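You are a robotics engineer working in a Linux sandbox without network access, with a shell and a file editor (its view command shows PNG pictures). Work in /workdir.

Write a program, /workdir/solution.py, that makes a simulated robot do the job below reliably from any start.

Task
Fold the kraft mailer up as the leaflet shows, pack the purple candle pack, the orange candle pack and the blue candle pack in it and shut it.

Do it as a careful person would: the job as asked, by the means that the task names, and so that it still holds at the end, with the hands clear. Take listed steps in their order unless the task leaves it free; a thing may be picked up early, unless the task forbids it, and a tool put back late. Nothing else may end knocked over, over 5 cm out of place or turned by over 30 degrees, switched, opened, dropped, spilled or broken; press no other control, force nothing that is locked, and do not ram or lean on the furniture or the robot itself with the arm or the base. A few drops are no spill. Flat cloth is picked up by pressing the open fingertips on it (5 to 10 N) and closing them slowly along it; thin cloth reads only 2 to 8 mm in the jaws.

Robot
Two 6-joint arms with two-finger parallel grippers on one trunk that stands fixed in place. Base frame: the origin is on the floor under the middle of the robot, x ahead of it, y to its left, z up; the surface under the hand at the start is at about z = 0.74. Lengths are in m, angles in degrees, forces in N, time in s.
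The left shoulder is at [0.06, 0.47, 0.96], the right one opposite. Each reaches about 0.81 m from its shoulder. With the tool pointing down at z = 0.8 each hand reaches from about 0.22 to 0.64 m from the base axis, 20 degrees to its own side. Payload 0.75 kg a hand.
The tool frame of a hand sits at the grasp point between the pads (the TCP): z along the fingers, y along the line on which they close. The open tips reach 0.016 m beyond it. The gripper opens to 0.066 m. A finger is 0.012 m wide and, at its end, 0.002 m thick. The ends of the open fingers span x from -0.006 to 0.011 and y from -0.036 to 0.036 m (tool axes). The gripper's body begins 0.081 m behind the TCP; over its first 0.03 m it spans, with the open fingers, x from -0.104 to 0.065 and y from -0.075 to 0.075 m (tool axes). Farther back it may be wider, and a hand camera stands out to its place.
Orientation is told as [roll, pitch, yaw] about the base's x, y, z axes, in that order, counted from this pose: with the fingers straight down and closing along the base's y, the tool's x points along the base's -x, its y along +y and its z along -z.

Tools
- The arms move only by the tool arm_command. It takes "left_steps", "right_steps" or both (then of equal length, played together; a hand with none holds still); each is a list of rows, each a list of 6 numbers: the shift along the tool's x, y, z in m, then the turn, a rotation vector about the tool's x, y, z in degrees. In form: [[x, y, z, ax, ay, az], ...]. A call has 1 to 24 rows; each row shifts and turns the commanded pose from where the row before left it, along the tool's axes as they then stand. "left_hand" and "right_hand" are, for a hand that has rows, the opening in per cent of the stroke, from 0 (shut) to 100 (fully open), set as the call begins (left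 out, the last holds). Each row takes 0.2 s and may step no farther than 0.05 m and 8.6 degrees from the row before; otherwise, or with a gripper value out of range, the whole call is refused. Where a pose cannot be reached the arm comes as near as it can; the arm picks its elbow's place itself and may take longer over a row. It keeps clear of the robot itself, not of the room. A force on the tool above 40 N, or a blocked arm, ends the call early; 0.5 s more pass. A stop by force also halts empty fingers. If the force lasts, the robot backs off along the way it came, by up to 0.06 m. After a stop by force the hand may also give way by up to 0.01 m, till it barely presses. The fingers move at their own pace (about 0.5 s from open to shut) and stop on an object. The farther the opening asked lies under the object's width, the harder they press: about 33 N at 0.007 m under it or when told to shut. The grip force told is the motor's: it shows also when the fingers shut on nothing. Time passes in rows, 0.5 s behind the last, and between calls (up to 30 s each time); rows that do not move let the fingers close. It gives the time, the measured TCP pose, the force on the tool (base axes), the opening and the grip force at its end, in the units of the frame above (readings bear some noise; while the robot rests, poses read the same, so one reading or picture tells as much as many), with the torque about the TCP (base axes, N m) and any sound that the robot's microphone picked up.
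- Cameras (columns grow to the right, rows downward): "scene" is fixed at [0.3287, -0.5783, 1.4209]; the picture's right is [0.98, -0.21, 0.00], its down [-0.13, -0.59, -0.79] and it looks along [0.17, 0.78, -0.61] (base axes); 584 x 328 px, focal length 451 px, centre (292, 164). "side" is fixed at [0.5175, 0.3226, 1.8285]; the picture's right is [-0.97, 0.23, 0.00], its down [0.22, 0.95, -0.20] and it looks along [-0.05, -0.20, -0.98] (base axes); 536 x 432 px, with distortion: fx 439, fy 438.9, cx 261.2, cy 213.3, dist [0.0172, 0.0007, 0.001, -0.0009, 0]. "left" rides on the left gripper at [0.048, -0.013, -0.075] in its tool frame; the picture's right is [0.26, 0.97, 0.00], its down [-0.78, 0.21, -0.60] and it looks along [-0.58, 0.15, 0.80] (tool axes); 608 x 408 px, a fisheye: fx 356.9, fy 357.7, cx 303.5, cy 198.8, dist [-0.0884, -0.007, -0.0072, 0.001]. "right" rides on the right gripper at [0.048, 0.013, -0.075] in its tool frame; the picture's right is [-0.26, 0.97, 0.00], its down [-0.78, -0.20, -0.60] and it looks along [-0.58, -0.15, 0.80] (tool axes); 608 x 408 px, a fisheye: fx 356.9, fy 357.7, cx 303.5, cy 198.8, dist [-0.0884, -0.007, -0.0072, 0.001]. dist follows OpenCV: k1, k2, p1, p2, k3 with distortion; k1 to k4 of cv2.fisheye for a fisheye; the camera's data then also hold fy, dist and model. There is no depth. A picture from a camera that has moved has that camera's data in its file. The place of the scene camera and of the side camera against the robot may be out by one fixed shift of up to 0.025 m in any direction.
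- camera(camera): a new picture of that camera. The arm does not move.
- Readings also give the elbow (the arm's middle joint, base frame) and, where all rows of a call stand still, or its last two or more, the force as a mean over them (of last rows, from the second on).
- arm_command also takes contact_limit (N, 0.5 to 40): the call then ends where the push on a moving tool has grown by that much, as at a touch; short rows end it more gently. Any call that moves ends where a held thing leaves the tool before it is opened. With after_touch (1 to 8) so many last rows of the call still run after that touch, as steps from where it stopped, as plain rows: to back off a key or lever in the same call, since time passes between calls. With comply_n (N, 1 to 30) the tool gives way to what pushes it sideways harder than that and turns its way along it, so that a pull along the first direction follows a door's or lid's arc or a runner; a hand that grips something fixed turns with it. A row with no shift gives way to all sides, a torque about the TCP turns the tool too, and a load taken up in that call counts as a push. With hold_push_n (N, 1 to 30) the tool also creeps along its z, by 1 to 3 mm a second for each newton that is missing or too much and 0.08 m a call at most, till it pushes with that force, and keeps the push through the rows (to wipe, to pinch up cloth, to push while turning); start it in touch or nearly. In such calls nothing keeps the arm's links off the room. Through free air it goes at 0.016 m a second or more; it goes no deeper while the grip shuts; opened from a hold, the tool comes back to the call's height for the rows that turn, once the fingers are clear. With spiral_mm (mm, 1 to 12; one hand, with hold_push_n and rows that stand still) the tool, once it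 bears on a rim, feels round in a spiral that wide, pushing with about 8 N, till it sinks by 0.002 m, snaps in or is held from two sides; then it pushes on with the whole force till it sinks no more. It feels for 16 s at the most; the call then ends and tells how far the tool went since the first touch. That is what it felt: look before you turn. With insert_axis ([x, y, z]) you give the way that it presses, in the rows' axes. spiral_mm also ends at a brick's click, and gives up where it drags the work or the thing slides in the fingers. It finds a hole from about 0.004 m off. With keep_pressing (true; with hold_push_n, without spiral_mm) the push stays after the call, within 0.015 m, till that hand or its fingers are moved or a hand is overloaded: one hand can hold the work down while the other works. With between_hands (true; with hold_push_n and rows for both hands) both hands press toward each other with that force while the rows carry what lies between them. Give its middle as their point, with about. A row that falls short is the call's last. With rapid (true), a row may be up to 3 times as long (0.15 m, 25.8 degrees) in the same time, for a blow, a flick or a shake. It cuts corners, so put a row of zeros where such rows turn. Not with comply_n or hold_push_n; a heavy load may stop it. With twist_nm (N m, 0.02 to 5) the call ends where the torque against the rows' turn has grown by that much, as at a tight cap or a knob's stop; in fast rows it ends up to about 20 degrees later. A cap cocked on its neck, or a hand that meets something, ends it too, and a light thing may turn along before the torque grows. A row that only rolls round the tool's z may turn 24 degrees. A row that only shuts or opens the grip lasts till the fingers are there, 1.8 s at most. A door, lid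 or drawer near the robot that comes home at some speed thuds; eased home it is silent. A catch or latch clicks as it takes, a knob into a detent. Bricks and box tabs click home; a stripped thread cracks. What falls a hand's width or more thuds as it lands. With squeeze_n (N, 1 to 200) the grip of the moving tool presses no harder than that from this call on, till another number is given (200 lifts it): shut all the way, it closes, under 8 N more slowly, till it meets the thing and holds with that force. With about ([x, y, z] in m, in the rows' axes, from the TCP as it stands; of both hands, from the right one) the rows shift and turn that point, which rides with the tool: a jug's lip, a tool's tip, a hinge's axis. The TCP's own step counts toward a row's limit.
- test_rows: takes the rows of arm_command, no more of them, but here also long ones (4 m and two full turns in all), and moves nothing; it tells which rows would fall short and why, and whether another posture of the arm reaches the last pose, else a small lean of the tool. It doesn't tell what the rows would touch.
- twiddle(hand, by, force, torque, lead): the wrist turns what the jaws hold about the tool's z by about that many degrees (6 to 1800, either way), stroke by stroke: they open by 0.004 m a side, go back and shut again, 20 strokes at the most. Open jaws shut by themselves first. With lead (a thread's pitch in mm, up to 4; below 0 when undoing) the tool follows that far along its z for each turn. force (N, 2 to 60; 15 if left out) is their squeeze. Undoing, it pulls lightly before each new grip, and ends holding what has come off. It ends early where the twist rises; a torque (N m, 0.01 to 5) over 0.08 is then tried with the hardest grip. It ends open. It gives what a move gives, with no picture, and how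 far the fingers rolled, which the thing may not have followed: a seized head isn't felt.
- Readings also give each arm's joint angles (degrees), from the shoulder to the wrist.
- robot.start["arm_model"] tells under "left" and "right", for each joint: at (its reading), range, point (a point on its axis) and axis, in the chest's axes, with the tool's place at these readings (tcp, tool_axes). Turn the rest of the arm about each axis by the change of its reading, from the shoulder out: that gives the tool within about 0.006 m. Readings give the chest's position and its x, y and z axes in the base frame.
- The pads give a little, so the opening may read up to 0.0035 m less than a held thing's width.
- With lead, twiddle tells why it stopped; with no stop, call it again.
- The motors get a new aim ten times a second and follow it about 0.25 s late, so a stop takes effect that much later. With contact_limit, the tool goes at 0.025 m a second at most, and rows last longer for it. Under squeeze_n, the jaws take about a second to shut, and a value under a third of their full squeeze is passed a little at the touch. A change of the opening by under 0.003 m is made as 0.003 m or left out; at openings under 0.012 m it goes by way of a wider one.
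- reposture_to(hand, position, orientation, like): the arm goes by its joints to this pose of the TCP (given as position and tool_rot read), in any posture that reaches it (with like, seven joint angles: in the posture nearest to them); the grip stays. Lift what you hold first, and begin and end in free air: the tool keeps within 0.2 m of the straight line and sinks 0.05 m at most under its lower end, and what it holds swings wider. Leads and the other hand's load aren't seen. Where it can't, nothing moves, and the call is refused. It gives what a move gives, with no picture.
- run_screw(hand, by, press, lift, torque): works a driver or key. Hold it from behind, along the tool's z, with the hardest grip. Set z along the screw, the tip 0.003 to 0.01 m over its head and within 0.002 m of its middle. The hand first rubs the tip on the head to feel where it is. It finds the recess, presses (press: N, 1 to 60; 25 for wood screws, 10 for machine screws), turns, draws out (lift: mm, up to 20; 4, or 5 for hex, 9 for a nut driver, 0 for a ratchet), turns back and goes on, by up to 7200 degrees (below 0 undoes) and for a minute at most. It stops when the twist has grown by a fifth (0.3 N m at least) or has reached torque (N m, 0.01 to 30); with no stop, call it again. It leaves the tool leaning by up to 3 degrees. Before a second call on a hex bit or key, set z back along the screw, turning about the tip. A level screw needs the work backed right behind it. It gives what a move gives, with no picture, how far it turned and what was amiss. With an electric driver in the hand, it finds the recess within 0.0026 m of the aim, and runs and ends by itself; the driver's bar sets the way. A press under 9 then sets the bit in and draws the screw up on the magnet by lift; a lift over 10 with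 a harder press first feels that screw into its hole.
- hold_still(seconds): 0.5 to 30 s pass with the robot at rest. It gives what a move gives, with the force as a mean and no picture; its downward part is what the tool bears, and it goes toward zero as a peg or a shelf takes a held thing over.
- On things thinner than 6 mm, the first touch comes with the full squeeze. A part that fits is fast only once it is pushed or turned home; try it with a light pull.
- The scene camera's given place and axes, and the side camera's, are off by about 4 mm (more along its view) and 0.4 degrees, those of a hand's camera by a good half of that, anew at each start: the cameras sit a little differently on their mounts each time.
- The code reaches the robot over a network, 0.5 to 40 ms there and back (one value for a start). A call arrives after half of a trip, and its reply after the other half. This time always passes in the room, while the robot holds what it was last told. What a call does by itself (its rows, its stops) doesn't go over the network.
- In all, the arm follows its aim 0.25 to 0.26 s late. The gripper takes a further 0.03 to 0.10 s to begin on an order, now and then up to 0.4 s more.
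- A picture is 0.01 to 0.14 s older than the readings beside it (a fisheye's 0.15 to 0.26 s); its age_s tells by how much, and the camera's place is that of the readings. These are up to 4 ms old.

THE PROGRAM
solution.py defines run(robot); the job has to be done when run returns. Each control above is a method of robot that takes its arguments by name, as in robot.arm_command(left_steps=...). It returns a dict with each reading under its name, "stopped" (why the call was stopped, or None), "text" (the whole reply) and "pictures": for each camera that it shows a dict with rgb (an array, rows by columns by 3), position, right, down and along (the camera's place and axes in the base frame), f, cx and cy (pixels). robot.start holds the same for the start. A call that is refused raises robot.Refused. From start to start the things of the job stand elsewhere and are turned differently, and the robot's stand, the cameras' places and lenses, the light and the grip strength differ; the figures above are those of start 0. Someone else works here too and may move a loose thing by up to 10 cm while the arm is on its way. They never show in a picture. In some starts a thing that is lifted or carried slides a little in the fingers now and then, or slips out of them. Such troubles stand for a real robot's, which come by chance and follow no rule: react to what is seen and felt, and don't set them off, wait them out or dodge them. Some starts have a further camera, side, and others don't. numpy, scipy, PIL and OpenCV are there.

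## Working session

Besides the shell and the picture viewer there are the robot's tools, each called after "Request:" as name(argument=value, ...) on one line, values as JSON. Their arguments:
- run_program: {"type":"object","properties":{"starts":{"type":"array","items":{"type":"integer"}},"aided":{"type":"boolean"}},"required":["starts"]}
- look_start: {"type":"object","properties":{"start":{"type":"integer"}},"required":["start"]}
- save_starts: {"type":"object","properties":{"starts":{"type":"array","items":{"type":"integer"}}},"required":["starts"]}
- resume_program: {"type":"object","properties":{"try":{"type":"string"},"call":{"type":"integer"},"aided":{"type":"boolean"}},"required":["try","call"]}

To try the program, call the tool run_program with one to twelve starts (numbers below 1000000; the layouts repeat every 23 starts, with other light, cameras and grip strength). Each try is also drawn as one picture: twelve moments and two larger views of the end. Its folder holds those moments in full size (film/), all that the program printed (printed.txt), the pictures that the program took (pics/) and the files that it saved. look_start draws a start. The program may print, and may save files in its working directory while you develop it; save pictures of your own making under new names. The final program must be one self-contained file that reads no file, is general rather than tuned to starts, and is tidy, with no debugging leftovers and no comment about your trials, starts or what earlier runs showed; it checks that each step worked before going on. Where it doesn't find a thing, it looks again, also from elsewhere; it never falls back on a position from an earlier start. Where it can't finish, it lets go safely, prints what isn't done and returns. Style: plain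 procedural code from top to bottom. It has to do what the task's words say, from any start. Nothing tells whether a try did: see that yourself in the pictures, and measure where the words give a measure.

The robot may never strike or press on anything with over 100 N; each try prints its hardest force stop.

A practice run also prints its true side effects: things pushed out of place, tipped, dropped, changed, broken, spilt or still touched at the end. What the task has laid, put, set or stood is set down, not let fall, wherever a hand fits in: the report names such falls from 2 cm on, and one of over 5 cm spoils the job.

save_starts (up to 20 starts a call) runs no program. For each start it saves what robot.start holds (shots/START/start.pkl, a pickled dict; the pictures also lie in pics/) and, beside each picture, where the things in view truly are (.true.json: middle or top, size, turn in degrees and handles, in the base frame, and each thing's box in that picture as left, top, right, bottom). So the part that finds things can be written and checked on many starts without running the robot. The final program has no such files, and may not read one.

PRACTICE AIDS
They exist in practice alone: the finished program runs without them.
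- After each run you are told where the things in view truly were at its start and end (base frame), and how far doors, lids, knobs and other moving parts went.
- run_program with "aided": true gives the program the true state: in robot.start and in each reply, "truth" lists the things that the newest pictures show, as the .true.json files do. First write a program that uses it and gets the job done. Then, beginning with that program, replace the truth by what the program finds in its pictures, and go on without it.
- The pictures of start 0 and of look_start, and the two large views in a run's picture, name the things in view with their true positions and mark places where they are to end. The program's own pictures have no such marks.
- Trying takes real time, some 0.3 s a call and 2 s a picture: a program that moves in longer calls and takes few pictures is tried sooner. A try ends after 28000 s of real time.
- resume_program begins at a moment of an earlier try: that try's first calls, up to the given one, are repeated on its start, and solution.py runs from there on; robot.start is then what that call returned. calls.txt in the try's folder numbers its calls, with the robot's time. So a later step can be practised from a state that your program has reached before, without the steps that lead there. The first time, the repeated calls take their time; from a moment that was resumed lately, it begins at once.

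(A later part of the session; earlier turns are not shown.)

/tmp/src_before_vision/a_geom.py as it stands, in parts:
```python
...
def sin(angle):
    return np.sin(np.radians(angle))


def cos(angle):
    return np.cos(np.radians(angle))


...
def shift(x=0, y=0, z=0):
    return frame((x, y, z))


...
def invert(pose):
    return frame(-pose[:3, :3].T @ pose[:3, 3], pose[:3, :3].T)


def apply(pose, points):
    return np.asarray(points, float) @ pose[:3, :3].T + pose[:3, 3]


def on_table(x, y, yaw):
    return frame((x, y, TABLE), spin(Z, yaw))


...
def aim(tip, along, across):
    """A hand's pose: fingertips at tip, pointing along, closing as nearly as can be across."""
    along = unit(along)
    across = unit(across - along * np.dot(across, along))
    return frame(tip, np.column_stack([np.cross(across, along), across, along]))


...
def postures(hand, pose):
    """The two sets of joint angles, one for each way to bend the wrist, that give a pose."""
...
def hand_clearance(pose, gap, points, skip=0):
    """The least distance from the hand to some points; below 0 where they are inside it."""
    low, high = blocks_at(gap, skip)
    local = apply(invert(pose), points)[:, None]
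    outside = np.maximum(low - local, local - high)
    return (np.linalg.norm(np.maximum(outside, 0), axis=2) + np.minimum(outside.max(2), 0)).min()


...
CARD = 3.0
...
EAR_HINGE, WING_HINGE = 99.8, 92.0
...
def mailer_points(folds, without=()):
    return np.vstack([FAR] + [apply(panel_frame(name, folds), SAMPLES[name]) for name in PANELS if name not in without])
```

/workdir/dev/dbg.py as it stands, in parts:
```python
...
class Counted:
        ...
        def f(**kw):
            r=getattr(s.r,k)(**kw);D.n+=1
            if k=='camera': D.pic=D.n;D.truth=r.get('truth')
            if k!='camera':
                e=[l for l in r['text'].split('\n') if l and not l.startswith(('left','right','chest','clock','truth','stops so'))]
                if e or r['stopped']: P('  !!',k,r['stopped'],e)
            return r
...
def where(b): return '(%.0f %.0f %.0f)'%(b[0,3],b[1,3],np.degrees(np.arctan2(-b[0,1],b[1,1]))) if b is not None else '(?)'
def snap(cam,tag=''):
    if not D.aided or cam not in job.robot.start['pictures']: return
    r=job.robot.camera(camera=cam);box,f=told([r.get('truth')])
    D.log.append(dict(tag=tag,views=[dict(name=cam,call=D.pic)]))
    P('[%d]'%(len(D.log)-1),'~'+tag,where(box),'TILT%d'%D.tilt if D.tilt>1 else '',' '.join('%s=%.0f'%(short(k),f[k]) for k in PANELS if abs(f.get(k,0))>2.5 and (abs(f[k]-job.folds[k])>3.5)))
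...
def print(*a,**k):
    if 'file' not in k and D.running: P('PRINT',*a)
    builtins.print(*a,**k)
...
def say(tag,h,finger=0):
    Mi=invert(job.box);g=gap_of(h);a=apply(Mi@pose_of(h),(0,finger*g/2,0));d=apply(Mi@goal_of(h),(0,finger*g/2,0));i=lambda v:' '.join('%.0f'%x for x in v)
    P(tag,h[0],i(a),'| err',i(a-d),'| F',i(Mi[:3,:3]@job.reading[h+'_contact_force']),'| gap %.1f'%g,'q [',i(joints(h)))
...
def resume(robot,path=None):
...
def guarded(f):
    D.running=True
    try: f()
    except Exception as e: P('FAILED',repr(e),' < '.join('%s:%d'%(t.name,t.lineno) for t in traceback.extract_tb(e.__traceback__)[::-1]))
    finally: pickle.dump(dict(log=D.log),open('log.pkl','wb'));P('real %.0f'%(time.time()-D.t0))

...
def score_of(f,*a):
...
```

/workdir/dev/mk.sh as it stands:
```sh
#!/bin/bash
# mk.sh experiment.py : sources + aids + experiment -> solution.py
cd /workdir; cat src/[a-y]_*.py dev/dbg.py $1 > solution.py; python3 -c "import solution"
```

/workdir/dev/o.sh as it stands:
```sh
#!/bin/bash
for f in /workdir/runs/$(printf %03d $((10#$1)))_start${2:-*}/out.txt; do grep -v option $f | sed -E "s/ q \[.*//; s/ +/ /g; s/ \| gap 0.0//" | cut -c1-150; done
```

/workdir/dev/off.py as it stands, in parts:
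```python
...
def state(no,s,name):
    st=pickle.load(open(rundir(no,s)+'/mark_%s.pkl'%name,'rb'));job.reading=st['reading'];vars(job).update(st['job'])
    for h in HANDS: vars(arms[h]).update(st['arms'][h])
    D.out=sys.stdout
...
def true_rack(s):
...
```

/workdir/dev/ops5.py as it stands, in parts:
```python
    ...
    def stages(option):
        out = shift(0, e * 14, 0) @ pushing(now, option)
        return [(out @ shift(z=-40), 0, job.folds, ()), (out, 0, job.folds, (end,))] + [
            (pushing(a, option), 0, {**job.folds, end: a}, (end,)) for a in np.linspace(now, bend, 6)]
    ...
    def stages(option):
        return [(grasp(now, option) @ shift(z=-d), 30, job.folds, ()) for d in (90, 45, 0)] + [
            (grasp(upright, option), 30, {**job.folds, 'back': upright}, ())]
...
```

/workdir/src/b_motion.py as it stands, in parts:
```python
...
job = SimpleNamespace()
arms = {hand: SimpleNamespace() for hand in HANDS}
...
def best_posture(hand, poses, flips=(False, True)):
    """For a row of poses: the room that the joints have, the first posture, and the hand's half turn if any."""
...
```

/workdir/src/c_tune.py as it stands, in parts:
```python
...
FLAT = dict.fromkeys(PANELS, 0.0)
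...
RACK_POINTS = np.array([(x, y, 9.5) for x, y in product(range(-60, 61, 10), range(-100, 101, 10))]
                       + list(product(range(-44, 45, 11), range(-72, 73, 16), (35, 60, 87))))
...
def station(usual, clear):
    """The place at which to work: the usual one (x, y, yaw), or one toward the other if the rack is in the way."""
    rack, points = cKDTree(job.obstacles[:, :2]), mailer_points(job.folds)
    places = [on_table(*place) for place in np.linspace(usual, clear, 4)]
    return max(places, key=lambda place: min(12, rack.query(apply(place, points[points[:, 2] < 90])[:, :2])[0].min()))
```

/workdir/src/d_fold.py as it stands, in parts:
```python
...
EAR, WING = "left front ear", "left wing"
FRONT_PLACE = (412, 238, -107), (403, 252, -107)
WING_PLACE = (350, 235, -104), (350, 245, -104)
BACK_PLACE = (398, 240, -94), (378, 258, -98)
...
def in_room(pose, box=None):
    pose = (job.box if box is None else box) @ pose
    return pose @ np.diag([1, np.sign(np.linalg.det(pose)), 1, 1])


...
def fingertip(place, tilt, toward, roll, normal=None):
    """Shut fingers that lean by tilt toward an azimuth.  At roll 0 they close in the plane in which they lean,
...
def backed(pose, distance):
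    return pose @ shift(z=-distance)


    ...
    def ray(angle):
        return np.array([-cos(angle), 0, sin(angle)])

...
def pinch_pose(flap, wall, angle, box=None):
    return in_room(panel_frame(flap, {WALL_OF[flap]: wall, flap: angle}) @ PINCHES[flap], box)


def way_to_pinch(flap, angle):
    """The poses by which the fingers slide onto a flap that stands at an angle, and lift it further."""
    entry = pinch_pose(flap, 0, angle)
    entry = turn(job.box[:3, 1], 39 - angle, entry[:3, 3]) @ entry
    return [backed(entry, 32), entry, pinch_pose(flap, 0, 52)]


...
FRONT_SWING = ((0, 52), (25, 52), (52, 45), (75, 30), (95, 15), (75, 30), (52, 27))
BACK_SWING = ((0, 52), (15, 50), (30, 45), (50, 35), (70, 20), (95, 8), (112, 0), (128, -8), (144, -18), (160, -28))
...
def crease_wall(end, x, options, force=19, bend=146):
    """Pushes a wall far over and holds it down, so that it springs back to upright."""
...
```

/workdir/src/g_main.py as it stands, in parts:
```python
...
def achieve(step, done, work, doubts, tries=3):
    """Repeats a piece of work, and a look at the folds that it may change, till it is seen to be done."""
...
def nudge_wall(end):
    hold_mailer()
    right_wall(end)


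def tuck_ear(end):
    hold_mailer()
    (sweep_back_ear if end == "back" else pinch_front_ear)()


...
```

```bash
cd /workdir; dev/o.sh 083 20 | grep -v " look " | tail -n +121 | cut -c1-160; for s in 2 5 18; do echo == $s; dev/o.sh 083 $s | grep -v " look " | sed -n '/MARK front/,$p' | cut -c1-160; done
```

```text
#854 t1295 stood r -19 -1 89 | err 0 -1 1 | F -2 0 6 | gap 16.0
#855 t1295 [97] ~stood (370 108 -88) Rto=93
#860 t1301 [98] ~opened (370 108 -88) Rto=93
#863 t1304 [99] ~laid (370 108 -88) Rwi=89 Rto=93
#864 t1304 pack [-26.6 2.9 44. ] yaw -96 tilt 0
#864 t1304 pack [-26.7 0.9 28. ] yaw -95 tilt 0
#864 t1304 pack [-21.7 0.6 11. ] yaw -95 tilt 0
#870 t1309 MARK packed
#880 t1322 carrying l -101 -17 42 | err -1 -1 2 | F 1 -0 4 | gap 8.4
#891 t1334 MARK placed2
#902 t1349 clamp r 28 -57 54 | err 1 -2 0 | F -5 3 27 | gap 2.5
#913 t1371 twisted l -98 42 120 | err -3 -0 1 | F -4 -3 3 | gap 8.2
#926 t1394 pinched l -63 48 129 | err -1 -1 2 | F -1 -7 3 | gap 10.3
#933 t1402 [106] LOOK (405 158 -93) d(1 0 0) E(2 -2 1) 221 0.91 li=6/5 Lwi=91/97 Rto*=85/93 2s
#933 t1402 MARK wing2
#944 t1430 twisted l -9 37 174 | err 1 -2 4 | F -3 -4 7 | gap 8.4
#945 t1430 !! arm_command stopped in row 3 (left hand): the held thing left the tool; the commanded pose is now the measured one ['stopped in row 3 (l
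#953 t1443 [108] LOOK (405 157 -93) d(5 3 -0) E(2 -2 0) 248 0.94 li=7/8 tu=49 Lwi*=91/97 Rto*=85/93 1s
#953 t1443 MARK tuck
#974 t1473 stage 4 l -31 12 135 | err -1 2 7 | F 2 9 5 | gap 65.9
#975 t1473 [111] ~carried (410 172 -93) li=18 tu=94 Lwi=96
#976 t1475 stage 5 l -31 12 117 | err -1 -2 1 | F 2 9 2 | gap 65.9
#977 t1475 [112] ~carried (410 172 -93) li=25 tu=117 Lwi=96
#978 t1477 stage 6 l -32 10 119 | err -2 -1 -2 | F 1 8 1 | gap 56.3
#979 t1477 [113] ~carried (407 172 -93) li=20 tu=124 Lwi=95
#980 t1478 stage 7 l -31 5 115 | err -1 1 -0 | F 2 10 1 | gap 56.3
#981 t1478 [114] ~carried (407 172 -93) li=26 tu=124 Lwi=95
#982 t1480 stage 8 l -32 0 110 | err -2 2 2 | F 2 7 3 | gap 56.3
#983 t1480 [115] ~carried (407 172 -93) li=32 tu=124 Lwi=95
#984 t1481 stage 9 l -31 -5 104 | err -1 2 3 | F 1 6 4 | gap 56.5
#985 t1481 [116] ~carried (407 172 -93) li=38 tu=124 Lwi=95
#986 t1482 stage 10 l -31 -8 98 | err -1 2 5 | F 2 7 5 | gap 56.5
#987 t1482 [117] ~carried (407 172 -93) li=44 tu=123 Lwi=95
#988 t1484 stage 11 l -31 -11 92 | err -1 3 7 | F 0 4 8 | gap 56.5
#989 t1484 [118] ~carried (407 172 -93) li=50 tu=123 Lwi=95
#990 t1485 stage 12 l -31 -14 89 | err -1 3 7 | F 0 5 6 | gap 61.3
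#991 t1485 [119] ~carried (407 172 -93) li=53 tu=118 Lwi=95
#992 t1486 stage 13 l -31 -18 87 | err -1 4 5 | F 1 5 3 | gap 65.9
#993 t1486 [120] ~carried (405 173 -92) li=56 tu=112 Lwi=95
#994 t1489 stage 14 l -32 -25 91 | err -2 1 0 | F 0 -5 5 | gap 65.9
#995 t1489 [121] ~carried (403 173 -92) li=70 tu=104 Lwi=95
#996 t1490 stage 15 l -32 -30 87 | err -2 3 -0 | F -1 -4 5 | gap 65.9
#997 t1490 [122] ~carried (400 175 -92) li=79 tu=99 Lwi=95
#998 t1491 stage 16 l -33 -33 80 | err -3 5 4 | F 2 8 3 | gap 65.9
#999 t1491 [123] ~carried (398 175 -92) li=85 tu=94 Lwi=95
#1002 t1494 home l -34 -37 76 | err -4 1 -1 | F -1 2 15 | gap 65.7
#1003 t1494 [124] ~home (395 176 -91) li=91 tu=88 Lwi=95
#1012 t1501 [125] LOOK (398 183 -89) d(-3 -18 3) E(1 1 1) 637 0.97 li=89/91 tu=84 Rto*=85/92 2s
#1012 t1501 real 2216
== 2
#265 t351 MARK front
#274 t363 pin r 126 185 8 | err 1 1 2 | F 14 -6 28
#290 t381 in l -132 184 3 | err -1 0 1 | F -11 5 -1 | gap 29.4
#291 t385 arc l -117 183 34 | err -13 -1 -6 | F -10 -7 7 | gap 29.1
#292 t386 arc l -105 183 43 | err -13 -1 -2 | F -11 -9 11 | gap 29.5
#305 t404 [16] LOOK (352 236 -103) d(2 2 0) E(-0 1 0) 976 0.99 Lwi=32 1s
#314 t416 entered l -127 171 25 | err -1 -1 3 | F -4 16 -6 | gap 27.9
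#325 t429 pin r 168 1 8 | err 0 1 2 | F 8 -1 29
#329 t447 [19] ~swung (394 231 -94) ba=143 li=19 Lbaea=-16 Lwi=-21 Rbaea=-16
#338 t460 [20] LOOK (397 237 -94) d(-1 1 0) E(-1 1 -0) 755 0.93 ba=81/81 li=5/5 Lwi=0/0 3s
#338 t460 MARK back
#348 t479 creased l -72 7 33 | err -2 -3 -2 | F 1 2 19
#350 t488 [22] ~held (393 232 -94) ba=154 Lbaea=-51 Lwi=-3 Rbaea=-51
#358 t500 [23] LOOK (396 238 -94) d(-0 -1 0) E(-1 1 0) 616 0.99 ba=92/93 li=7/6 Lbaea=-22 Rbaea=-22/-24 3s
#368 t513 pin r 139 -0 7 | err -1 -0 2 | F 8 -3 30
#368 t513 PRINT Trouble with creasing the front wall: the left hand finds no room to work.
#379 t523 [25] LOOK (396 237 -94) d(-2 1 0) E(-1 1 0) 802 0.98 fr=51/52 Lfrea=26/26 Rfrea=-1/0 3s
#388 t536 pin r 140 1 8 | err -0 1 2 | F 6 -1 28
#388 t536 PRINT Trouble with creasing the front wall: the left hand finds no room to work.
#399 t547 [27] LOOK (396 237 -94) d(-0 0 -0) E(-0 0 0) 796 0.98 fr=51/52 Lfrea=26/26 Rfrea=-1/0 3s
#408 t560 pin r 139 0 8 | err -1 0 3 | F 4 0 28
#408 t560 PRINT Trouble with creasing the front wall: the left hand finds no room to work.
#419 t570 [29] LOOK (396 239 -94) d(-2 1 0) E(-1 1 0) 802 0.98 fr=52/52 Lfrea=26/26 Rfrea=-1/0 3s
#419 t570 FAILED Trouble('creasing the front wall did not work') achieve:1789 < fold_walls:1850 < do_job:1942 < guarded:2063
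#419 t570 real 778
== 5
#348 t443 MARK front
#358 t456 pin r 125 185 6 | err -0 1 1 | F -3 2 26
#375 t474 in l -133 185 3 | err -1 1 1 | F -10 11 -3 | gap 29.3
#376 t478 arc l -118 183 34 | err -13 -1 -6 | F -10 -7 7 | gap 29.1
#377 t479 arc l -103 182 43 | err -11 -2 -2 | F -10 -9 11 | gap 29.3
#390 t496 [26] LOOK (348 241 -103) d(3 -1 -0) E(1 1 -0) 794 0.97 Lwi=34 1s
#398 t508 entered l -123 173 28 | err 2 1 4 | F -3 12 -5 | gap 27.9
#410 t522 pin r 169 1 5 | err 1 1 -0 | F 6 -3 28
#414 t540 [29] ~swung (389 243 -94) ba=144 li=19 Lbaea=-16 Lwi=-20 Rbaea=-16
#423 t552 [30] LOOK (397 242 -94) d(-2 1 1) E(1 1 0) 564 0.93 ba=82/81 li=4/5 Lwi=-2/0 3s
#423 t552 MARK back
#433 t570 creased l -72 9 33 | err -2 -2 -2 | F 1 8 16
#435 t579 [32] ~held (389 243 -94) ba=152 Lbaea=-43 Rbaea=-43
#443 t590 [33] LOOK (394 242 -93) d(1 -1 1) E(0 0 -0) 438 0.94 ba=85/92 li=17/6 Lbaea=-15 Rbaea=-15/-20 3s
#453 t604 pin r 139 1 6 | err -1 1 1 | F 7 -2 27
#453 t604 PRINT Trouble with creasing the front wall: the left hand finds no room to work.
#464 t615 [35] LOOK (394 242 -93) d(-1 0 -0) E(0 1 -0) 663 0.91 fr=51/51 ba*=85/91 li*=17/6 Lfrea=27/28 Rfrea=0/0 3s
#473 t628 pin r 139 1 6 | err -1 1 0 | F 2 -0 27
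#473 t628 PRINT Trouble with creasing the front wall: the left hand finds no room to work.
#484 t639 [37] LOOK (394 243 -93) d(-1 0 0) E(0 1 -0) 628 0.90 fr=51/51 ba*=85/91 li*=17/6 Lfrea=27/28 Rfrea=0/0 3s
#495 t653 pin r 139 1 6 | err -1 1 0 | F 6 -2 31
#495 t653 PRINT Trouble with creasing the front wall: the left hand finds no room to work.
#506 t664 [39] LOOK (394 243 -93) d(-1 0 0) E(0 1 -0) 629 0.90 fr=51/51 ba*=85/91 li*=17/6 Lfrea=27/28 Rfrea=0/0 3s
#506 t664 FAILED Trouble('creasing the front wall did not work') achieve:1789 < fold_walls:1850 < do_job:1942 < guarded:2063
#506 t664 real 902
== 18
#245 t341 MARK front
#255 t353 pin r 126 184 7 | err 1 0 1 | F 12 -6 27
#273 t373 in l -133 183 6 | err -2 -1 3 | F -10 2 3 | gap 29.3
#274 t376 arc l -123 182 32 | err -18 -2 -9 | F -13 -11 7 | gap 29.5
#275 t377 arc l -114 182 39 | err -23 -2 -7 | F -13 -12 10 | gap 30.5
#288 t394 [16] LOOK (349 233 -103) d(1 -1 0) E(-0 1 1) 994 0.99 Lwi=26 2s
#296 t406 entered l -128 172 21 | err 0 0 2 | F -4 18 -6 | gap 28.0
#307 t418 pin r 168 0 6 | err -0 0 1 | F 7 -3 29
#311 t436 [19] ~swung (400 235 -95) ba=142 li=21 Lbaea=-14 Lwi=-15 Rbaea=-14
#320 t448 [20] LOOK (394 243 -94) d(-1 -1 1) E(0 1 1) 636 0.94 ba=82/82 li=6/5 Lwi=1/0 3s
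#320 t448 MARK back
#330 t463 pin r 140 2 6 | err 0 2 1 | F 7 -2 30
#339 t480 creased l 52 -18 33 | err 2 -8 -2 | F -0 -9 17
#341 t490 [23] ~held (400 234 -95) fr=147 Lfrea=-26 Rfrea=-24
#349 t500 [24] LOOK (393 242 -94) d(-0 -1 -0) E(-0 1 1) 583 0.94 fr=87/87 Lfrea=-3 Rfrea=-10/-10 2s
#349 t500 MARK walls
#356 t516 ear l -68 48 24 | err -2 1 4 | F -1 -4 4
#358 t524 [26] ~held (400 234 -95) ba=69 Lbaea=165
#366 t532 [27] LOOK (394 243 -94) d(1 -0 0) E(-0 3 1) 589 0.96 ba=68/69 Lbaea=98 2s
#374 t547 nudge l -81 54 51 | err -1 1 2 | F 0 14 -0
#375 t547 [29] ~nudged (400 234 -95) ba=93
#384 t558 [30] LOOK (393 244 -94) d(0 -1 0) E(-1 2 1) 622 0.93 ba=84/84 Lbaea=98 2s
#393 t573 nudge l -81 56 52 | err -1 2 2 | F -1 15 0
#394 t573 [32] ~nudged (400 235 -95) ba=93
#402 t581 [33] LOOK (393 242 -94) d(1 1 0) E(-0 1 1) 668 0.94 ba=84/84 Lbaea=97 2s
#410 t593 nudge l -80 56 52 | err -0 2 2 | F 1 15 0
#411 t593 [35] ~nudged (399 235 -95) ba=93
#419 t601 [36] LOOK (393 242 -94) d(1 1 0) E(0 1 1) 660 0.94 ba=84/84 Lbaea=97 2s
#419 t601 FAILED Trouble('righting the back wall did not work') achieve:1789 < fold_side:1885 < do_job:1943 < guarded:2063
#419 t601 real 842
```

```bash
cd /workdir; cat > /tmp/s1.py <<'E'
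import sys;sys.path.insert(0,'/workdir/dev');import off;from off import *
state(83,2,'back')
job.folds.update({'back':92,'lid':6,'left back ear':-22,'right back ear':-22})
r=score_of(pin,140,0,30);print(r[:2]);arms['right'].goal=r[2]
off.choose=survey
for x in (50,30):
  print('x',x)
  try: crease_wall('front',x,product((24,30,36),(24,32),(-110,-125,-95),(270,)))
  except Trouble: pass
E
time OMP_NUM_THREADS=1 python3 /tmp/s1.py
```

```text
(8, (44, -113))
x 50
(24, 24, -110, 270) -9 stage 17 tuck | arm 2 slab@1 / 2 slab@1
(24, 24, -125, 270) -8 stage 17 tuck | arm 2 slab@1 / -0 q4=-175@17
(24, 24, -95, 270) -8 stage 17 tuck | arm 2 slab@1 / 2 slab@1
(24, 32, -110, 270) 4 stage 17 tuck | arm 2 slab@1 / 2 slab@1
(24, 32, -125, 270) 4 stage 17 tuck | arm -7 straight@17 / -7 straight@17
(24, 32, -95, 270) 8 stage 17 tuck | arm 2 slab@1 / 2 slab@1
(30, 24, -110, 270) -9 stage 17 tuck | arm -9 slab@1 / -9 slab@1
(30, 24, -125, 270) -8 stage 17 tuck | arm -6 slab@1 / -6 slab@1
(30, 24, -95, 270) -8 stage 17 tuck | arm -9 slab@1 / -9 slab@1
(30, 32, -110, 270) 4 stage 17 tuck | arm -9 slab@1 / -9 slab@1
(30, 32, -125, 270) 4 stage 17 tuck | arm -6 straight@19 / -6 straight@19
(30, 32, -95, 270) 8 stage 17 tuck | arm -9 slab@1 / -9 slab@1
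(36, 24, -110, 270) -9 stage 17 tuck | arm -16 slab@1 / -16 slab@1
(36, 24, -125, 270) -8 stage 17 tuck | arm -8 slab@1 / -8 slab@1
(36, 24, -95, 270) -8 stage 17 tuck | arm -17 slab@1 / -17 slab@1
(36, 32, -110, 270) 4 stage 17 tuck | arm -16 slab@1 / -16 slab@1
(36, 32, -125, 270) 4 stage 17 tuck | arm -8 slab@1 / -8 slab@1
(36, 32, -95, 270) 8 stage 17 tuck | arm -17 slab@1 / -17 slab@1
x 30
(24, 24, -110, 270) -8 stage 17 tuck | arm 2 slab@1 / 2 slab@1
(24, 24, -125, 270) -6 stage 17 tuck | arm 2 slab@1 / -6 q6=181@17
(24, 24, -95, 270) -8 stage 17 tuck | arm 2 slab@1 / 2 slab@1
(24, 32, -110, 270) 5 stage 17 tuck | arm 2 slab@1 / 2 slab@1
(24, 32, -125, 270) 5 stage 17 tuck | arm -9 straight@16 / -9 straight@16
(24, 32, -95, 270) 8 stage 17 tuck | arm 2 slab@1 / 2 slab@1
(30, 24, -110, 270) -8 stage 17 tuck | arm -9 slab@1 / -9 slab@1
(30, 24, -125, 270) -6 stage 17 tuck | arm -4 slab@1 / -6 q6=181@17
(30, 24, -95, 270) -8 stage 17 tuck | arm -9 slab@1 / -9 slab@1
(30, 32, -110, 270) 5 stage 17 tuck | arm -9 slab@1 / -9 slab@1
(30, 32, -125, 270) 5 stage 17 tuck | arm -9 q4=184@17 / -8 straight@14
(30, 32, -95, 270) 8 stage 17 tuck | arm -9 slab@1 / -9 slab@1
(36, 24, -110, 270) -8 stage 17 tuck | arm -15 slab@1 / -15 slab@1
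(36, 24, -125, 270) -6 stage 17 tuck | arm -7 slab@1 / -7 slab@1
(36, 24, -95, 270) -8 stage 17 tuck | arm -15 slab@1 / -15 slab@1
(36, 32, -110, 270) 5 stage 17 tuck | arm -15 slab@1 / -15 slab@1
(36, 32, -125, 270) 5 stage 17 tuck | arm -9 q4=184@17 / -7 slab@1
(36, 32, -95, 270) 8 stage 17 tuck | arm -15 slab@1 / -15 slab@1
real	0m13.514s
user	0m13.391s
sys	0m0.100s
```

```bash
cd /workdir; for s in 2 5 20; do echo == $s; sed -n '/MARK back/,/creased/p' runs/083_start$s/out.txt | cut -c1-170; done; echo; sed -n '/MARK front/,$p' runs/083_start14/out.txt | grep -v " look " | cut -c1-170 | head -60
```

```text
== 2
#338 t460 MARK back
#338 t460   option (58, 35, 135, 0) card 1 arm 2
#338 t460   option (58, 35, 135, 180) card 1 arm 1
#338 t460   option (58, 35, 135, 90) card 1 arm 1
#344 t470 [21] look  (396 238 -94) d(-0 -1 -0) E(-2 2 -0) 611 0.96  
#348 t479 creased l -72 7 33 | err -2 -3 -2 | F 1 2 19 | gap 0.0 q [ -10 39 95 -27 72 -37
== 5
#423 t552 MARK back
#423 t552   option (58, 35, 135, 0) card 1 arm 2
#423 t552   option (58, 35, 135, 180) card 1 arm 1
#429 t562 [31] look  (396 243 -94) d(-1 -1 -0) E(-0 2 0) 493 0.97  
#433 t570 creased l -72 9 33 | err -2 -2 -2 | F 1 8 16 | gap 0.0 q [ -10 38 95 -27 72 53
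== 20
#353 t478 MARK back
#353 t478   option (58, 35, 135, 0) card 1 arm 4
#353 t478   option (58, 35, 135, 180) card 1 arm 3
#358 t487 [27] look  (394 242 -93) d(-2 -0 -0) E(1 1 1) 273 0.99  
#361 t494 creased l -72 8 35 | err -2 -2 -1 | F 1 4 17 | gap 0.0 q [ -10 38 96 -27 72 53

#283 t405 MARK front
#283 t405   option (44, -113) card 8 arm 8
#291 t414   !! arm_command stopped in row 6 (right hand): the force on the tool passed its limit at 43 N (the readings are from after the stop); the commanded pose is now
#291 t417 PRINT Trouble with lifting a wing: the arm was stopped: stopped in row 6 (right hand): the force on the tool passed its limit at 43 N (the readings are from aft
#301 t426 [21] LOOK  (353 235 -104) d(-1 -0 0) E(0 -0 0) 570 0.95 Lwi=0 1s
#301 t426   option (44, -113) card 8 arm 8
#309 t435   !! arm_command stopped in row 6 (right hand): the force on the tool passed its limit at 42 N (the readings are from after the stop); the commanded pose is now
#309 t437 PRINT Trouble with lifting a wing: the arm was stopped: stopped in row 6 (right hand): the force on the tool passed its limit at 42 N (the readings are from aft
#319 t446 [23] LOOK  (353 235 -104) d(-1 0 0) E(0 -0 0) 573 0.95 Lwi=0 1s
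#319 t446   option (44, -113) card 8 arm 8
#328 t458 pin r 111 174 27 | err -14 -10 22 | F 4 -3 27 | gap 0.0 q [ 48 60 57 38 23 -52
#344 t476 in l -121 182 3 | err 10 -2 1 | F -8 -4 0 | gap 29.4 q [ -12 50 71 -18 61 11
#345 t481 arc l -76 171 11 | err 19 -13 -20 | F -4 -11 4 | gap 27.9 q [ -35 58 59 31 80 -30
#346 t482 arc l -76 171 11 | err 19 -13 -20 | F -5 -12 4 | gap 27.9 q [ -35 58 59 31 80 -30
#358 t499 [26] LOOK  (346 225 -104) d(11 -1 -0) E(1 -0 -0) 554 0.97 Lwi=10 1s
#358 t499 PRINT Trouble with raising the back wall: lifting a wing did not work.
#366 t505 [27] LOOK  (346 225 -104) d(-0 -0 -0) E(1 -0 -0) 567 0.96 ba=0/-0 li=-0 Lwi=10 2s
#366 t505   option (44, -113) card 8 arm 11
#375 t517 pin r 118 186 23 | err -7 2 18 | F 5 -2 27 | gap 0.0 q [ 46 58 63 43 21 -58
#387 t532 in l -112 182 3 | err 20 -2 1 | F -5 8 1 | gap 28.5 q [ -14 49 72 -18 60 10
#388 t535 arc l -103 185 27 | err -8 1 5 | F -9 -11 18 | gap 29.4 q [ -32 55 60 28 77 -28
#389 t536 arc l -103 185 27 | err -12 1 4 | F -10 -9 17 | gap 29.4 q [ -32 55 60 28 77 -28
#401 t553 [30] LOOK  (337 215 -107) d(13 -4 -2) E(0 -0 0) 541 0.96 Lwi=22 1s
#409 t565 entered l -129 171 18 | err 0 -1 2 | F -4 16 -7 | gap 27.9 q [ -3 66 50 -44 94 -151
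#411 t569   option (44, -113) card 8 arm 0
#411 t569   option (44, -100) card 8 arm 19
#419 t578 pin r 167 -1 6 | err -1 -1 1 | F 8 -3 25 | gap 0.0 q [ 57 51 81 68 17 -85
#423 t596 [33] ~swung (374 253 -97)  ba=143 li=20 Lbaea=-16 Lwi=-20 Rbaea=-16
#431 t608 [34] LOOK  (375 258 -96) d(-0 -2 1) E(1 -0 1) 283 0.90 ba=81/80 li=6/5 Lwi=-0/-1 2s
#431 t608 MARK back
#431 t608   option (58, 35, 135, 0) card 1 arm 6
#431 t608   option (58, 35, 135, 180) card 1 arm 6
#440 t626 creased l -72 8 34 | err -2 -3 -2 | F 1 6 16 | gap 0.0 q [ -9 36 100 -26 71 57
#442 t636 [36] ~held (373 254 -96)  ba=152 Lbaea=-42 Rbaea=-42
#449 t646 [37] LOOK  (373 258 -96) d(1 -0 1) E(1 -0 0) 299 0.97 ba=91/91 li=7/6 Lbaea=-19 Rbaea=-15/-20 2s
#450 t649   option (44, -113) card 8 arm 6
#450 t649   option (44, -100) card 8 arm 15
#458 t657 pin r 139 -0 6 | err -1 -0 1 | F 5 -0 28 | gap 0.0 q [ 58 54 74 57 18 -72
#458 t657 PRINT Trouble with creasing the front wall: the left hand finds no room to work.
#468 t669 [39] LOOK  (370 256 -97) d(-1 -1 -1) E(-0 -1 -0) 508 0.97 fr=51/52 Lfrea=28/27 Rfrea=1/0 2s
#468 t669   option (44, -113) card 8 arm 4
#468 t669   option (44, -100) card 8 arm 16
#476 t681 pin r 139 0 6 | err -1 0 1 | F 4 -1 27 | gap 0.0 q [ 59 54 74 57 17 -72
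#476 t681 PRINT Trouble with creasing the front wall: the left hand finds no room to work.
#486 t692 [41] LOOK  (370 256 -97) d(-1 1 -0) E(-0 -1 -0) 509 0.97 fr=51/52 Lfrea=28/27 Rfrea=1/0 2s
#486 t692   option (44, -113) card 8 arm 4
#486 t692   option (44, -100) card 8 arm 16
#494 t704 pin r 140 -0 6 | err -0 -0 1 | F 6 -1 30 | gap 0.0 q [ 59 54 74 57 17 -72
#494 t704 PRINT Trouble with creasing the front wall: the left hand finds no room to work.
#504 t715 [43] LOOK  (369 257 -97) d(-1 -0 -0) E(0 -0 1) 512 0.96 fr=50/52 Lfrea=29/27 Rfrea=1/0 2s
#504 t715 FAILED Trouble('creasing the front wall did not work') achieve:1789 < fold_walls:1850 < do_job:1942 < guarded:2063
#504 t715 real 939
```

```bash
cd /workdir; cat > /tmp/s1.py <<'E'
import sys;sys.path.insert(0,'/workdir/dev');import off;from off import *
state(83,2,'back')
off.choose=survey
for x in (-70,-60):
  print('x',x)
  try: crease_wall('back',x,product((58,54,50),(35,),(128,135,142),(0,)))
  except Trouble: pass
E
time OMP_NUM_THREADS=1 python3 /tmp/s1.py
```

```text
x -70
(58, 35, 128, 0) 1 stage 2 lid | arm far0
(58, 35, 135, 0) 1 stage 2 lid | arm 2 q2=68@0 / -11 q5=-116@0
(58, 35, 142, 0) -1 stage 2 lid | arm 8 q2=62@0 / -3 q5=-108@0
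(54, 35, 128, 0) 1 stage 2 lid | arm -1 q2=71@0 / -16 q5=-121@0
(54, 35, 135, 0) 1 stage 2 lid | arm 6 q2=64@0 / -7 q5=-112@0
(54, 35, 142, 0) -2 stage 2 left wing | arm 11 q2=59@0 / 0 q5=-105@0
(50, 35, 128, 0) 1 stage 2 lid | arm 5 q2=65@0 / -10 q5=-115@0
(50, 35, 135, 0) 0 stage 2 lid | arm 10 q2=60@0 / -3 q5=-108@0
(50, 35, 142, 0) -2 stage 2 left wing | arm 14 q2=56@0 / 4 q5=-101@0
x -60
(58, 35, 128, 0) 0 stage 2 lid | arm far0
(58, 35, 135, 0) -1 stage 2 lid | arm 2 q2=68@0 / -11 q5=-116@0
(58, 35, 142, 0) -1 stage 2 lid | arm 8 q2=62@0 / -3 q5=-108@0
(54, 35, 128, 0) -0 stage 2 lid | arm -1 q2=71@0 / -15 q5=-120@0
(54, 35, 135, 0) -1 stage 2 lid | arm 6 q2=64@0 / -6 q5=-111@0
(54, 35, 142, 0) -2 stage 2 left wing | arm 11 q2=59@0 / 1 q5=-104@0
(50, 35, 128, 0) -0 stage 2 lid | arm 4 q2=66@0 / -10 q5=-115@0
(50, 35, 135, 0) -2 stage 2 lid | arm 10 q2=60@0 / -2 q5=-107@0
(50, 35, 142, 0) -3 stage 2 lid | arm 15 q2=55@0 / 4 q5=-101@0
real	0m6.290s
user	0m5.992s
sys	0m0.264s
```

```bash
cd /workdir; cat > /tmp/s2.py <<'E'
import sys;sys.path.insert(0,'/workdir/dev');import off;from off import *
state(83,14,'front')
print(where(job.box),where(job.rack),apply(invert(job.box),job.rack[:3,3]))
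print(np.round(apply(invert(job.box)@job.rack,[(x,y,0) for x in(-44,44) for y in (-72,72)])))
obs=apply(invert(job.box),job.obstacles)
for x,y in((125,184),(110,184),(80,184),(60,184),(40,184),(125,140),(80,250),(70,150)):
  row=[]
  for tilt,toward in product((44,36,28),(-113,-100,-126,-140,-87)):
    way = job.box[:3, :3].T @ (cos(toward), sin(toward), 0)
    spot = fingertip((x, y, CARD), tilt, np.degrees(np.arctan2(way[1], way[0])), 270, Z)
    ps=[backed(shift(z=12) @ spot, 40), shift(z=12) @ spot, shift(z=-1) @ spot]
    row.append('%d,%d:%.0f/%.0f'%(tilt,toward,min(hand_clearance(p,0,obs) for p in ps),max(-99,best_posture('right',[in_room(p) for p in ps],(False,))[0])))
  print(x,y,*row)
E
time OMP_NUM_THREADS=1 python3 /tmp/s2.py
```

```text
(353 235 -104) (428 -75 -30) [282.1756 147.264    0.    ]
[[339.  85.   0.]
 [201. 126.   0.]
 [364. 169.   0.]
 [226. 210.   0.]]
125 184 44,-113:-15/8 44,-100:-13/4 44,-126:-15/10 44,-140:-14/9 44,-87:-14/-99 36,-113:-12/5 36,-100:-14/0 36,-126:-12/7 36,-140:-13/6 36,-87:-14/-99 28,-113:-15/-99 28,-100:-14/-99 28,-126:-15/-99 28,-140:-13/-99 28,-87:-10/-99
110 184 44,-113:-15/5 44,-100:-15/0 44,-126:-15/7 44,-140:-13/6 44,-87:-11/-99 36,-113:-13/0 36,-100:-11/-99 36,-126:-13/2 36,-140:-11/1 36,-87:-6/-99 28,-113:-7/-99 28,-100:-5/-99 28,-126:-6/-99 28,-140:-5/-99 28,-87:-1/-99
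80 184 44,-113:-14/-99 44,-100:-13/-99 44,-126:-14/-99 44,-140:-4/-99 44,-87:-6/-99 36,-113:0/-99 36,-100:2/-99 36,-126:1/-99 36,-140:2/-99 36,-87:9/-99 28,-113:18/-99 28,-100:18/-99 28,-126:19/-99 28,-140:18/-99 28,-87:24/-99
60 184 44,-113:-4/-99 44,-100:-2/-99 44,-126:-4/-99 44,-140:8/-99 44,-87:6/-99 36,-113:16/-99 36,-100:17/-99 36,-126:16/-99 36,-140:17/-99 36,-87:24/-99 28,-113:35/-99 28,-100:35/-99 28,-126:35/-99 28,-140:35/-99 28,-87:41/-99
40 184 44,-113:13/-99 44,-100:16/-99 44,-126:13/-99 44,-140:21/-99 44,-87:25/-99 36,-113:32/-99 36,-100:33/-99 36,-126:32/-99 36,-140:34/-99 36,-87:40/-99 28,-113:52/-99 28,-100:52/-99 28,-126:52/-99 28,-140:52/-99 28,-87:58/-99
125 140 44,-113:-14/12 44,-100:-15/10 44,-126:-12/10 44,-140:-14/12 44,-87:-15/4 36,-113:-12/10 36,-100:-14/7 36,-126:-10/11 36,-140:-13/10 36,-87:-14/2 28,-113:-13/5 28,-100:-14/2 28,-126:-11/6 28,-140:-5/5 28,-87:-14/-99
80 250 44,-113:-4/-99 44,-100:20/-99 44,-126:-4/-99 44,-140:-2/-99 44,-87:26/-99 36,-113:16/-99 36,-100:24/-99 36,-126:17/-99 36,-140:16/-99 36,-87:38/-99 28,-113:35/-99 28,-100:36/-99 28,-126:36/-99 28,-140:35/-99 28,-87:51/-99
70 150 44,-113:-15/-99 44,-100:-14/-99 44,-126:-1/-99 44,-140:14/-99 44,-87:-5/-99 36,-113:3/-99 36,-100:3/-99 36,-126:1/-99 36,-140:27/-99 36,-87:8/-99 28,-113:21/-99 28,-100:18/-99 28,-126:19/-99 28,-140:31/-99 28,-87:24/-99
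real	0m1.403s
user	0m1.345s
sys	0m0.048s
```

```bash
cd /workdir; cat > /tmp/s3.py <<'E'
import sys;sys.path.insert(0,'/workdir/dev');import off;from off import *
state(83,14,'front')
arms['left'].goal=postures('left',aim((340,500,1000),-Z,Y))[0]
def pinroom(box,x,y,towards=(-113,-100,-126,-87,-140,-155)):
    obs=apply(invert(box),job.obstacles);best=(-99,0,0)
    for tilt,toward in product((44,36,51),towards):
        way = box[:3, :3].T @ (cos(toward), sin(toward), 0)
        spot = fingertip((x, y, CARD), tilt, np.degrees(np.arctan2(way[1], way[0])), 270, Z)
        ps=[backed(shift(z=12) @ spot, 40), shift(z=12) @ spot, shift(z=-1) @ spot]
        r=min(20,min(hand_clearance(p,0,obs) for p in ps))
        if r>best[0] and best_posture('right',[in_room(p,box) for p in ps],(False,))[0]>2: best=(r,tilt,toward)
    return best
if __name__=='__main__':
  for s in range(23):
    job.rack=true_rack(s);job.obstacles=apply(job.rack,RACK_POINTS);job.folds=dict(FLAT)
    print(s,where(job.rack),*['%s %.0f(%d,%d)'%(n,*pinroom(b,x,y)) for n,b,x,y in (('ear',on_table(415,240,-110),125,-78),('front',station(*FRONT_PLACE),140,0),('wing',station(*WING_PLACE),125,184),('back',station(*BACK_PLACE),168,0))])
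E
time OMP_NUM_THREADS=1 python3 /tmp/s3.py
```

```text
0 (368 -90 -89) ear 20(44,-100) front 20(44,-140) wing 17(36,-155) back 15(36,-155)
1 (383 -220 174) ear 20(44,-100) front 20(44,-113) wing 20(44,-113) back 20(44,-113)
2 (381 -311 -90) ear 20(44,-100) front 20(44,-113) wing 20(44,-113) back 20(44,-113)
3 (322 -327 -179) ear 20(44,-100) front 20(44,-113) wing 20(44,-113) back 20(44,-113)
4 (360 -103 -81) ear 20(44,-100) front 20(44,-126) wing 20(36,-155) back 20(44,-155)
5 (356 -86 -105) ear 20(36,-100) front 20(44,-140) wing 20(44,-155) back 6(36,-155)
6 (372 -124 -85) ear 20(44,-100) front 20(44,-113) wing 20(44,-140) back 20(44,-140)
7 (369 -162 -79) ear 20(44,-100) front 20(44,-113) wing 20(44,-113) back 20(44,-113)
8 (352 -152 -99) ear 20(44,-100) front 20(44,-113) wing 20(44,-113) back 20(44,-113)
9 (350 -94 -96) ear 20(44,-100) front 20(44,-140) wing 20(44,-155) back 18(36,-155)
10 (379 -104 -91) ear 20(44,-100) front 20(44,-126) wing 20(44,-155) back 20(44,-155)
11 (370 -167 -94) ear 20(44,-100) front 20(44,-113) wing 20(44,-113) back 20(44,-113)
12 (433 -210 -88) ear 20(44,-100) front 20(44,-113) wing 20(44,-113) back 20(44,-113)
13 (376 -103 -95) ear 20(44,-100) front 20(44,-140) wing 20(44,-155) back 20(36,-155)
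14 (429 -77 -30) ear 20(44,-100) front 20(44,-126) wing -12(36,-113) back 20(44,-126)
15 (336 -131 -94) ear 20(44,-100) front 20(44,-113) wing 20(44,-113) back 20(44,-140)
16 (364 -259 -90) ear 20(44,-100) front 20(44,-113) wing 20(44,-113) back 20(44,-113)
17 (396 -159 46) ear 20(44,-100) front 20(44,-113) wing 20(44,-113) back 20(44,-140)
18 (355 -109 96) ear 20(44,-100) front 20(44,-126) wing 20(44,-155) back 20(44,-155)
19 (346 -125 -88) ear 20(44,-100) front 20(44,-113) wing 20(44,-100) back 20(44,-140)
20 (373 -101 -97) ear 20(44,-100) front 20(44,-140) wing 20(44,-155) back 20(36,-155)
21 (347 -111 -94) ear 20(44,-100) front 20(44,-126) wing 20(44,-100) back 20(44,-155)
22 (355 -292 -102) ear 20(44,-100) front 20(44,-113) wing 20(44,-113) back 20(44,-113)
real	0m8.150s
user	0m7.996s
sys	0m0.079s
```

```bash
cd /workdir; cat > /tmp/s4.py <<'E'
import sys;sys.path.insert(0,'/tmp');from s3 import *
job.rack=true_rack(14);job.obstacles=apply(job.rack,RACK_POINTS)
far=postures('right',aim((340,-400,1000),-Z,Y))[0]
def edge_outline(hinge_x,edge_x,y,top=62):
    hinge,gap=np.array([hinge_x,y,0.]),28;ray=lambda a:np.array([-cos(a),0,sin(a)])
    def at(radius,angle,z=0):
        tilt=14-.7*angle;along,up=np.array([sin(tilt),0,-cos(tilt)]),np.array([cos(tilt),0,sin(tilt)])
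        return aim(hinge+radius*ray(angle)+z*Z+up*gap/2,along,up)
    r=hinge_x-edge_x
    return [at(r+8,0,35),at(r+8,0),at(r,top/2),at(r,top),at(r+20,20,40)]
rack=cKDTree(job.obstacles[:,:2])
for yaw in (-104,-112,-120,-128):
  for x in (335,350,370):
    row=[]
    for y in (245,265,285,305):
        job.box=b=on_table(x,y,yaw);job.folds={**FLAT,'front':51,EAR:27}
        pts=apply(b,mailer_points(job.folds)[1:]);arms['right'].goal=far
        p=pinroom(b,125,184,(-113,-140,-155,-168))
        e=best_posture('left',[in_room(q) for q in edge_outline(-WING_HINGE,-149,184)])[0]
        t=best_posture('left',way_to_pinch(WING,28)+[pinch_pose(WING,w,g,station(*BACK_PLACE)) for w,g in BACK_SWING])[0]
        f=best_posture('left',[pinch_pose(EAR,w,g,station(*FRONT_PLACE)) for w,g in FRONT_SWING]+[pinch_pose(EAR,*FRONT_SWING[-1],b)])[0]
        row.append('y%d pin %.0f(%d,%d) e%.0f t%.0f f%.0f x%.0f r%.0f'%(y,*p,max(e,-9),max(t,-9),max(f,-9),pts[:,0].min(),rack.query(pts[:,:2])[0].min()))
    print(yaw,x,' | '.join(row),flush=True)
E
time OMP_NUM_THREADS=1 python3 /tmp/s4.py
```

```text
-104 335 y245 pin -9(36,-140) e21 t6 f3 x214 r35 | y265 pin -6(44,-140) e23 t6 f3 x214 r52 | y285 pin 1(51,-140) e24 t5 f3 x214 r70 | y305 pin -99(0,0) e24 t5 f3 x214 r87
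-104 350 y245 pin -11(44,-155) e19 t2 f3 x229 r39 | y265 pin -4(44,-140) e21 t1 f3 x229 r58 | y285 pin -99(0,0) e21 t1 f3 x229 r77 | y305 pin -99(0,0) e22 t-9 f3 x229 r87
-104 370 y245 pin -12(44,-140) e15 t-9 f3 x249 r37 | y265 pin -13(51,-140) e17 t-9 f3 x249 r50 | y285 pin -99(0,0) e17 t-9 f3 x249 r60 | y305 pin -99(0,0) e18 t-9 f3 x249 r70
-112 335 y245 pin -2(51,-168) e19 t-9 f3 x201 r8 | y265 pin 3(51,-168) e20 t-9 f3 x201 r26 | y285 pin -4(36,-140) e20 t-9 f3 x201 r44 | y305 pin 1(44,-140) e21 t-9 f3 x201 r63
-112 350 y245 pin -10(51,-168) e16 t-9 f3 x216 r15 | y265 pin -9(36,-140) e17 t-9 f3 x216 r33 | y285 pin 2(36,-140) e17 t-9 f3 x216 r50 | y305 pin 7(44,-140) e18 t-9 f3 x216 r68
-112 370 y245 pin -13(51,-155) e11 t-9 f3 x236 r26 | y265 pin -11(44,-140) e12 t-9 f3 x236 r43 | y285 pin -3(44,-140) e13 t-9 f3 x236 r60 | y305 pin -99(0,0) e13 t-9 f3 x236 r77
-120 335 y245 pin -1(44,-168) e14 t-9 f3 x174 r1 | y265 pin 15(51,-168) e15 t-9 f3 x174 r2 | y285 pin 20(51,-168) e16 t-9 f3 x174 r18 | y305 pin 15(51,-155) e17 t-9 f3 x174 r37
-120 350 y245 pin -1(51,-168) e11 t-9 f3 x189 r0 | y265 pin 6(51,-168) e12 t-9 f3 x189 r8 | y285 pin 13(51,-168) e13 t-9 f3 x189 r25 | y305 pin 4(51,-155) e14 t-9 f3 x189 r42
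-120 370 y245 pin -12(36,-168) e4 t-9 f3 x209 r1 | y265 pin -4(51,-168) e6 t-9 f3 x209 r18 | y285 pin -10(36,-140) e8 t-9 f3 x209 r35 | y305 pin 3(36,-140) e9 t-9 f3 x209 r52
-128 335 y245 pin 11(51,-168) e9 t-9 f3 x150 r1 | y265 pin 20(44,-168) e11 t-9 f3 x150 r3 | y285 pin 20(44,-168) e13 t-9 f3 x150 r19 | y305 pin 20(44,-155) e14 t-9 f3 x150 r35
-128 350 y245 pin 0(51,-168) e5 t-9 f3 x165 r0 | y265 pin 11(51,-168) e7 t-9 f3 x165 r2 | y285 pin 20(44,-168) e9 t-9 f3 x165 r11 | y305 pin 20(44,-168) e10 t-9 f3 x165 r28
-128 370 y245 pin -2(51,-168) e-9 t-9 f3 x185 r1 | y265 pin 3(51,-168) e-9 t-9 f3 x185 r1 | y285 pin 14(51,-168) e1 t-9 f3 x185 r9 | y305 pin 6(51,-155) e3 t-9 f3 x185 r27
real	0m18.243s
user	0m18.056s
sys	0m0.040s
```

```bash
cd /workdir; cat > /tmp/s4.py <<'E'
import sys;sys.path.insert(0,'/tmp');from s3 import *
job.rack=true_rack(14);job.obstacles=apply(job.rack,RACK_POINTS)
for b in (on_table(350,235,-104),on_table(340,260,-104)):
  for x in (60,85,105,125,140):
    print(x,*['y%d %.0f(%d,%d)'%(y,*pinroom(b,x,y,(-113,-100,-126,-140,-155,-168))) for y in (184,150,110,85,65,40,0)])
E
time OMP_NUM_THREADS=1 python3 /tmp/s4.py
```

```text
60 y184 -99(0,0) y150 -99(0,0) y110 7(51,-126) y85 20(44,-113) y65 20(44,-113) y40 20(44,-113) y0 20(44,-113)
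85 y184 -6(51,-140) y150 6(44,-140) y110 16(36,-126) y85 20(44,-140) y65 20(44,-126) y40 20(44,-113) y0 20(44,-113)
105 y184 -8(51,-155) y150 -2(36,-140) y110 16(51,-155) y85 20(44,-155) y65 20(44,-126) y40 20(44,-113) y0 20(44,-113)
125 y184 -12(36,-113) y150 -2(51,-168) y110 20(44,-168) y85 20(44,-155) y65 20(44,-140) y40 20(44,-113) y0 20(44,-100)
140 y184 -11(36,-113) y150 -5(51,-168) y110 20(51,-168) y85 20(44,-155) y65 20(44,-140) y40 20(44,-126) y0 20(44,-100)
60 y184 -99(0,0) y150 -99(0,0) y110 -99(0,0) y85 -99(0,0) y65 20(51,-113) y40 20(51,-113) y0 20(44,-113)
85 y184 -99(0,0) y150 3(51,-126) y110 20(51,-140) y85 20(44,-113) y65 20(44,-113) y40 20(44,-113) y0 20(44,-113)
105 y184 -6(51,-140) y150 3(44,-140) y110 20(44,-140) y85 20(44,-126) y65 20(44,-113) y40 20(44,-113) y0 20(44,-113)
125 y184 -8(44,-140) y150 4(36,-126) y110 20(44,-155) y85 20(44,-140) y65 20(44,-126) y40 20(44,-113) y0 20(44,-113)
140 y184 -9(36,-155) y150 -4(51,-155) y110 20(44,-155) y85 20(44,-140) y65 20(44,-126) y40 20(44,-100) y0 20(44,-100)
real	0m7.055s
user	0m6.937s
sys	0m0.047s
```

```bash
cd /workdir; cat > dev/e33.py <<'E'

def run(robot):
    resume(robot,'083_start20/mark_walls.pkl')
    global play
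    _play=play
    def slow(hand,stages,*a):
        if len(stages)==13:
            snap('scene','before');snap('left','before')
            for i in range(0,13,2):
                _play(hand,stages[i:i+2] if i else stages[:1],*a);say('st%d'%i,'left',1);snap('scene','st');snap('left','st')
        else: _play(hand,stages,*a)
    play=slow
    def f():
        for end in ("back", "front"):
            ear = f"left {end} ear"
            achieve(f"folding in a {end} ear", lambda: job.folds[ear] > 80, lambda attempt: tuck_ear(end), {end: (65, 100), ear: (-20, 120)},1)
            achieve(f"righting the {end} wall", lambda: job.folds[end] > 84, lambda attempt: nudge_wall(end), {end: (65, 100), ear: (70, 120)})
    guarded(f)
E
dev/mk.sh dev/e33.py; sed -n '/MARK walls/,/\[42\]/p' runs/083_start20/out.txt | cut -c1-200; sed -n '425,437p' runs/083_start20/calls.txt
```

```text
#395 t563 MARK walls
#395 t563   option (50, 212) card -7 arm 17
#395 t563   option (54, 212) card -5 arm 13
#401 t576 [34] look  (393 244 -92) d(-1 0 0) E(2 1 1) 263 0.94  
#402 t580 ear l -70 50 25 | err -4 6 6 | F -6 2 -0 | gap 0.0 q [ -1 33 131 -110 48 162
#404 t588 [35] ~held (387 236 -93)  ba=71 Lbaea=164
#411 t597 [36] LOOK  (394 242 -92) d(2 1 -0) E(2 -1 1) 371 0.93 ba=71/71 Lbaea=98 2s
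#411 t597   option (-80, 52, 146, 270) card -3 arm 15
#411 t597   option (-80, 52, 136, 270) card -2 arm 8
#411 t597   option (-80, 58, 146, 270) card -1 arm 10
#411 t597   option (-80, 58, 136, 270) card 2 arm 2
#417 t609 [37] look  (395 245 -93) d(-3 1 -0) E(4 2 0) 336 0.97  
#419 t612 nudge l -80 53 50 | err -0 -0 1 | F -0 14 -5 | gap 0.0 q [ -2 55 70 -38 100 143
#420 t612 [38] ~nudged (387 236 -93)  ba=91
#427 t623 [39] LOOK  (393 242 -92) d(3 -2 0) E(2 -1 1) 372 0.94 ba=90/90 Lbaea=95 1s
#427 t623   option (12, 225, 1) card 6 arm 6
#427 t623   option (20, 225, 1) card 8 arm -inf
#427 t623   option (20, 225, -1) card 8 arm -inf
#432 t629 [40] look  (393 242 -92) d(0 -0 -0) E(2 -1 1) 415 0.94 Lfrea*=-12/-2 
#435 t638 ear l -70 -56 41 | err -0 -2 1 | F 1 -2 -4 | gap 6.3 q [ -26 10 136 -11 23 75
#436 t638 [41] ~held (393 236 -95)  fr=93
#443 t645 [42] LOOK  (400 242 -95) d(-0 7 -2) E(1 -1 1) 372 0.93 fr=86/87 Lfrea=2 2s
425 622.7 s hold_still
426 622.7 s camera
427 622.8 s camera
428 627.3 s arm_command
429 628.0 s reposture_to
430 629.1 s hold_still
431 629.1 s camera
432 629.1 s camera
433 633.2 s arm_command
434 634.3 s arm_command
435 637.8 s hold_still
436 637.9 s camera
437 640.2 s arm_command
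```

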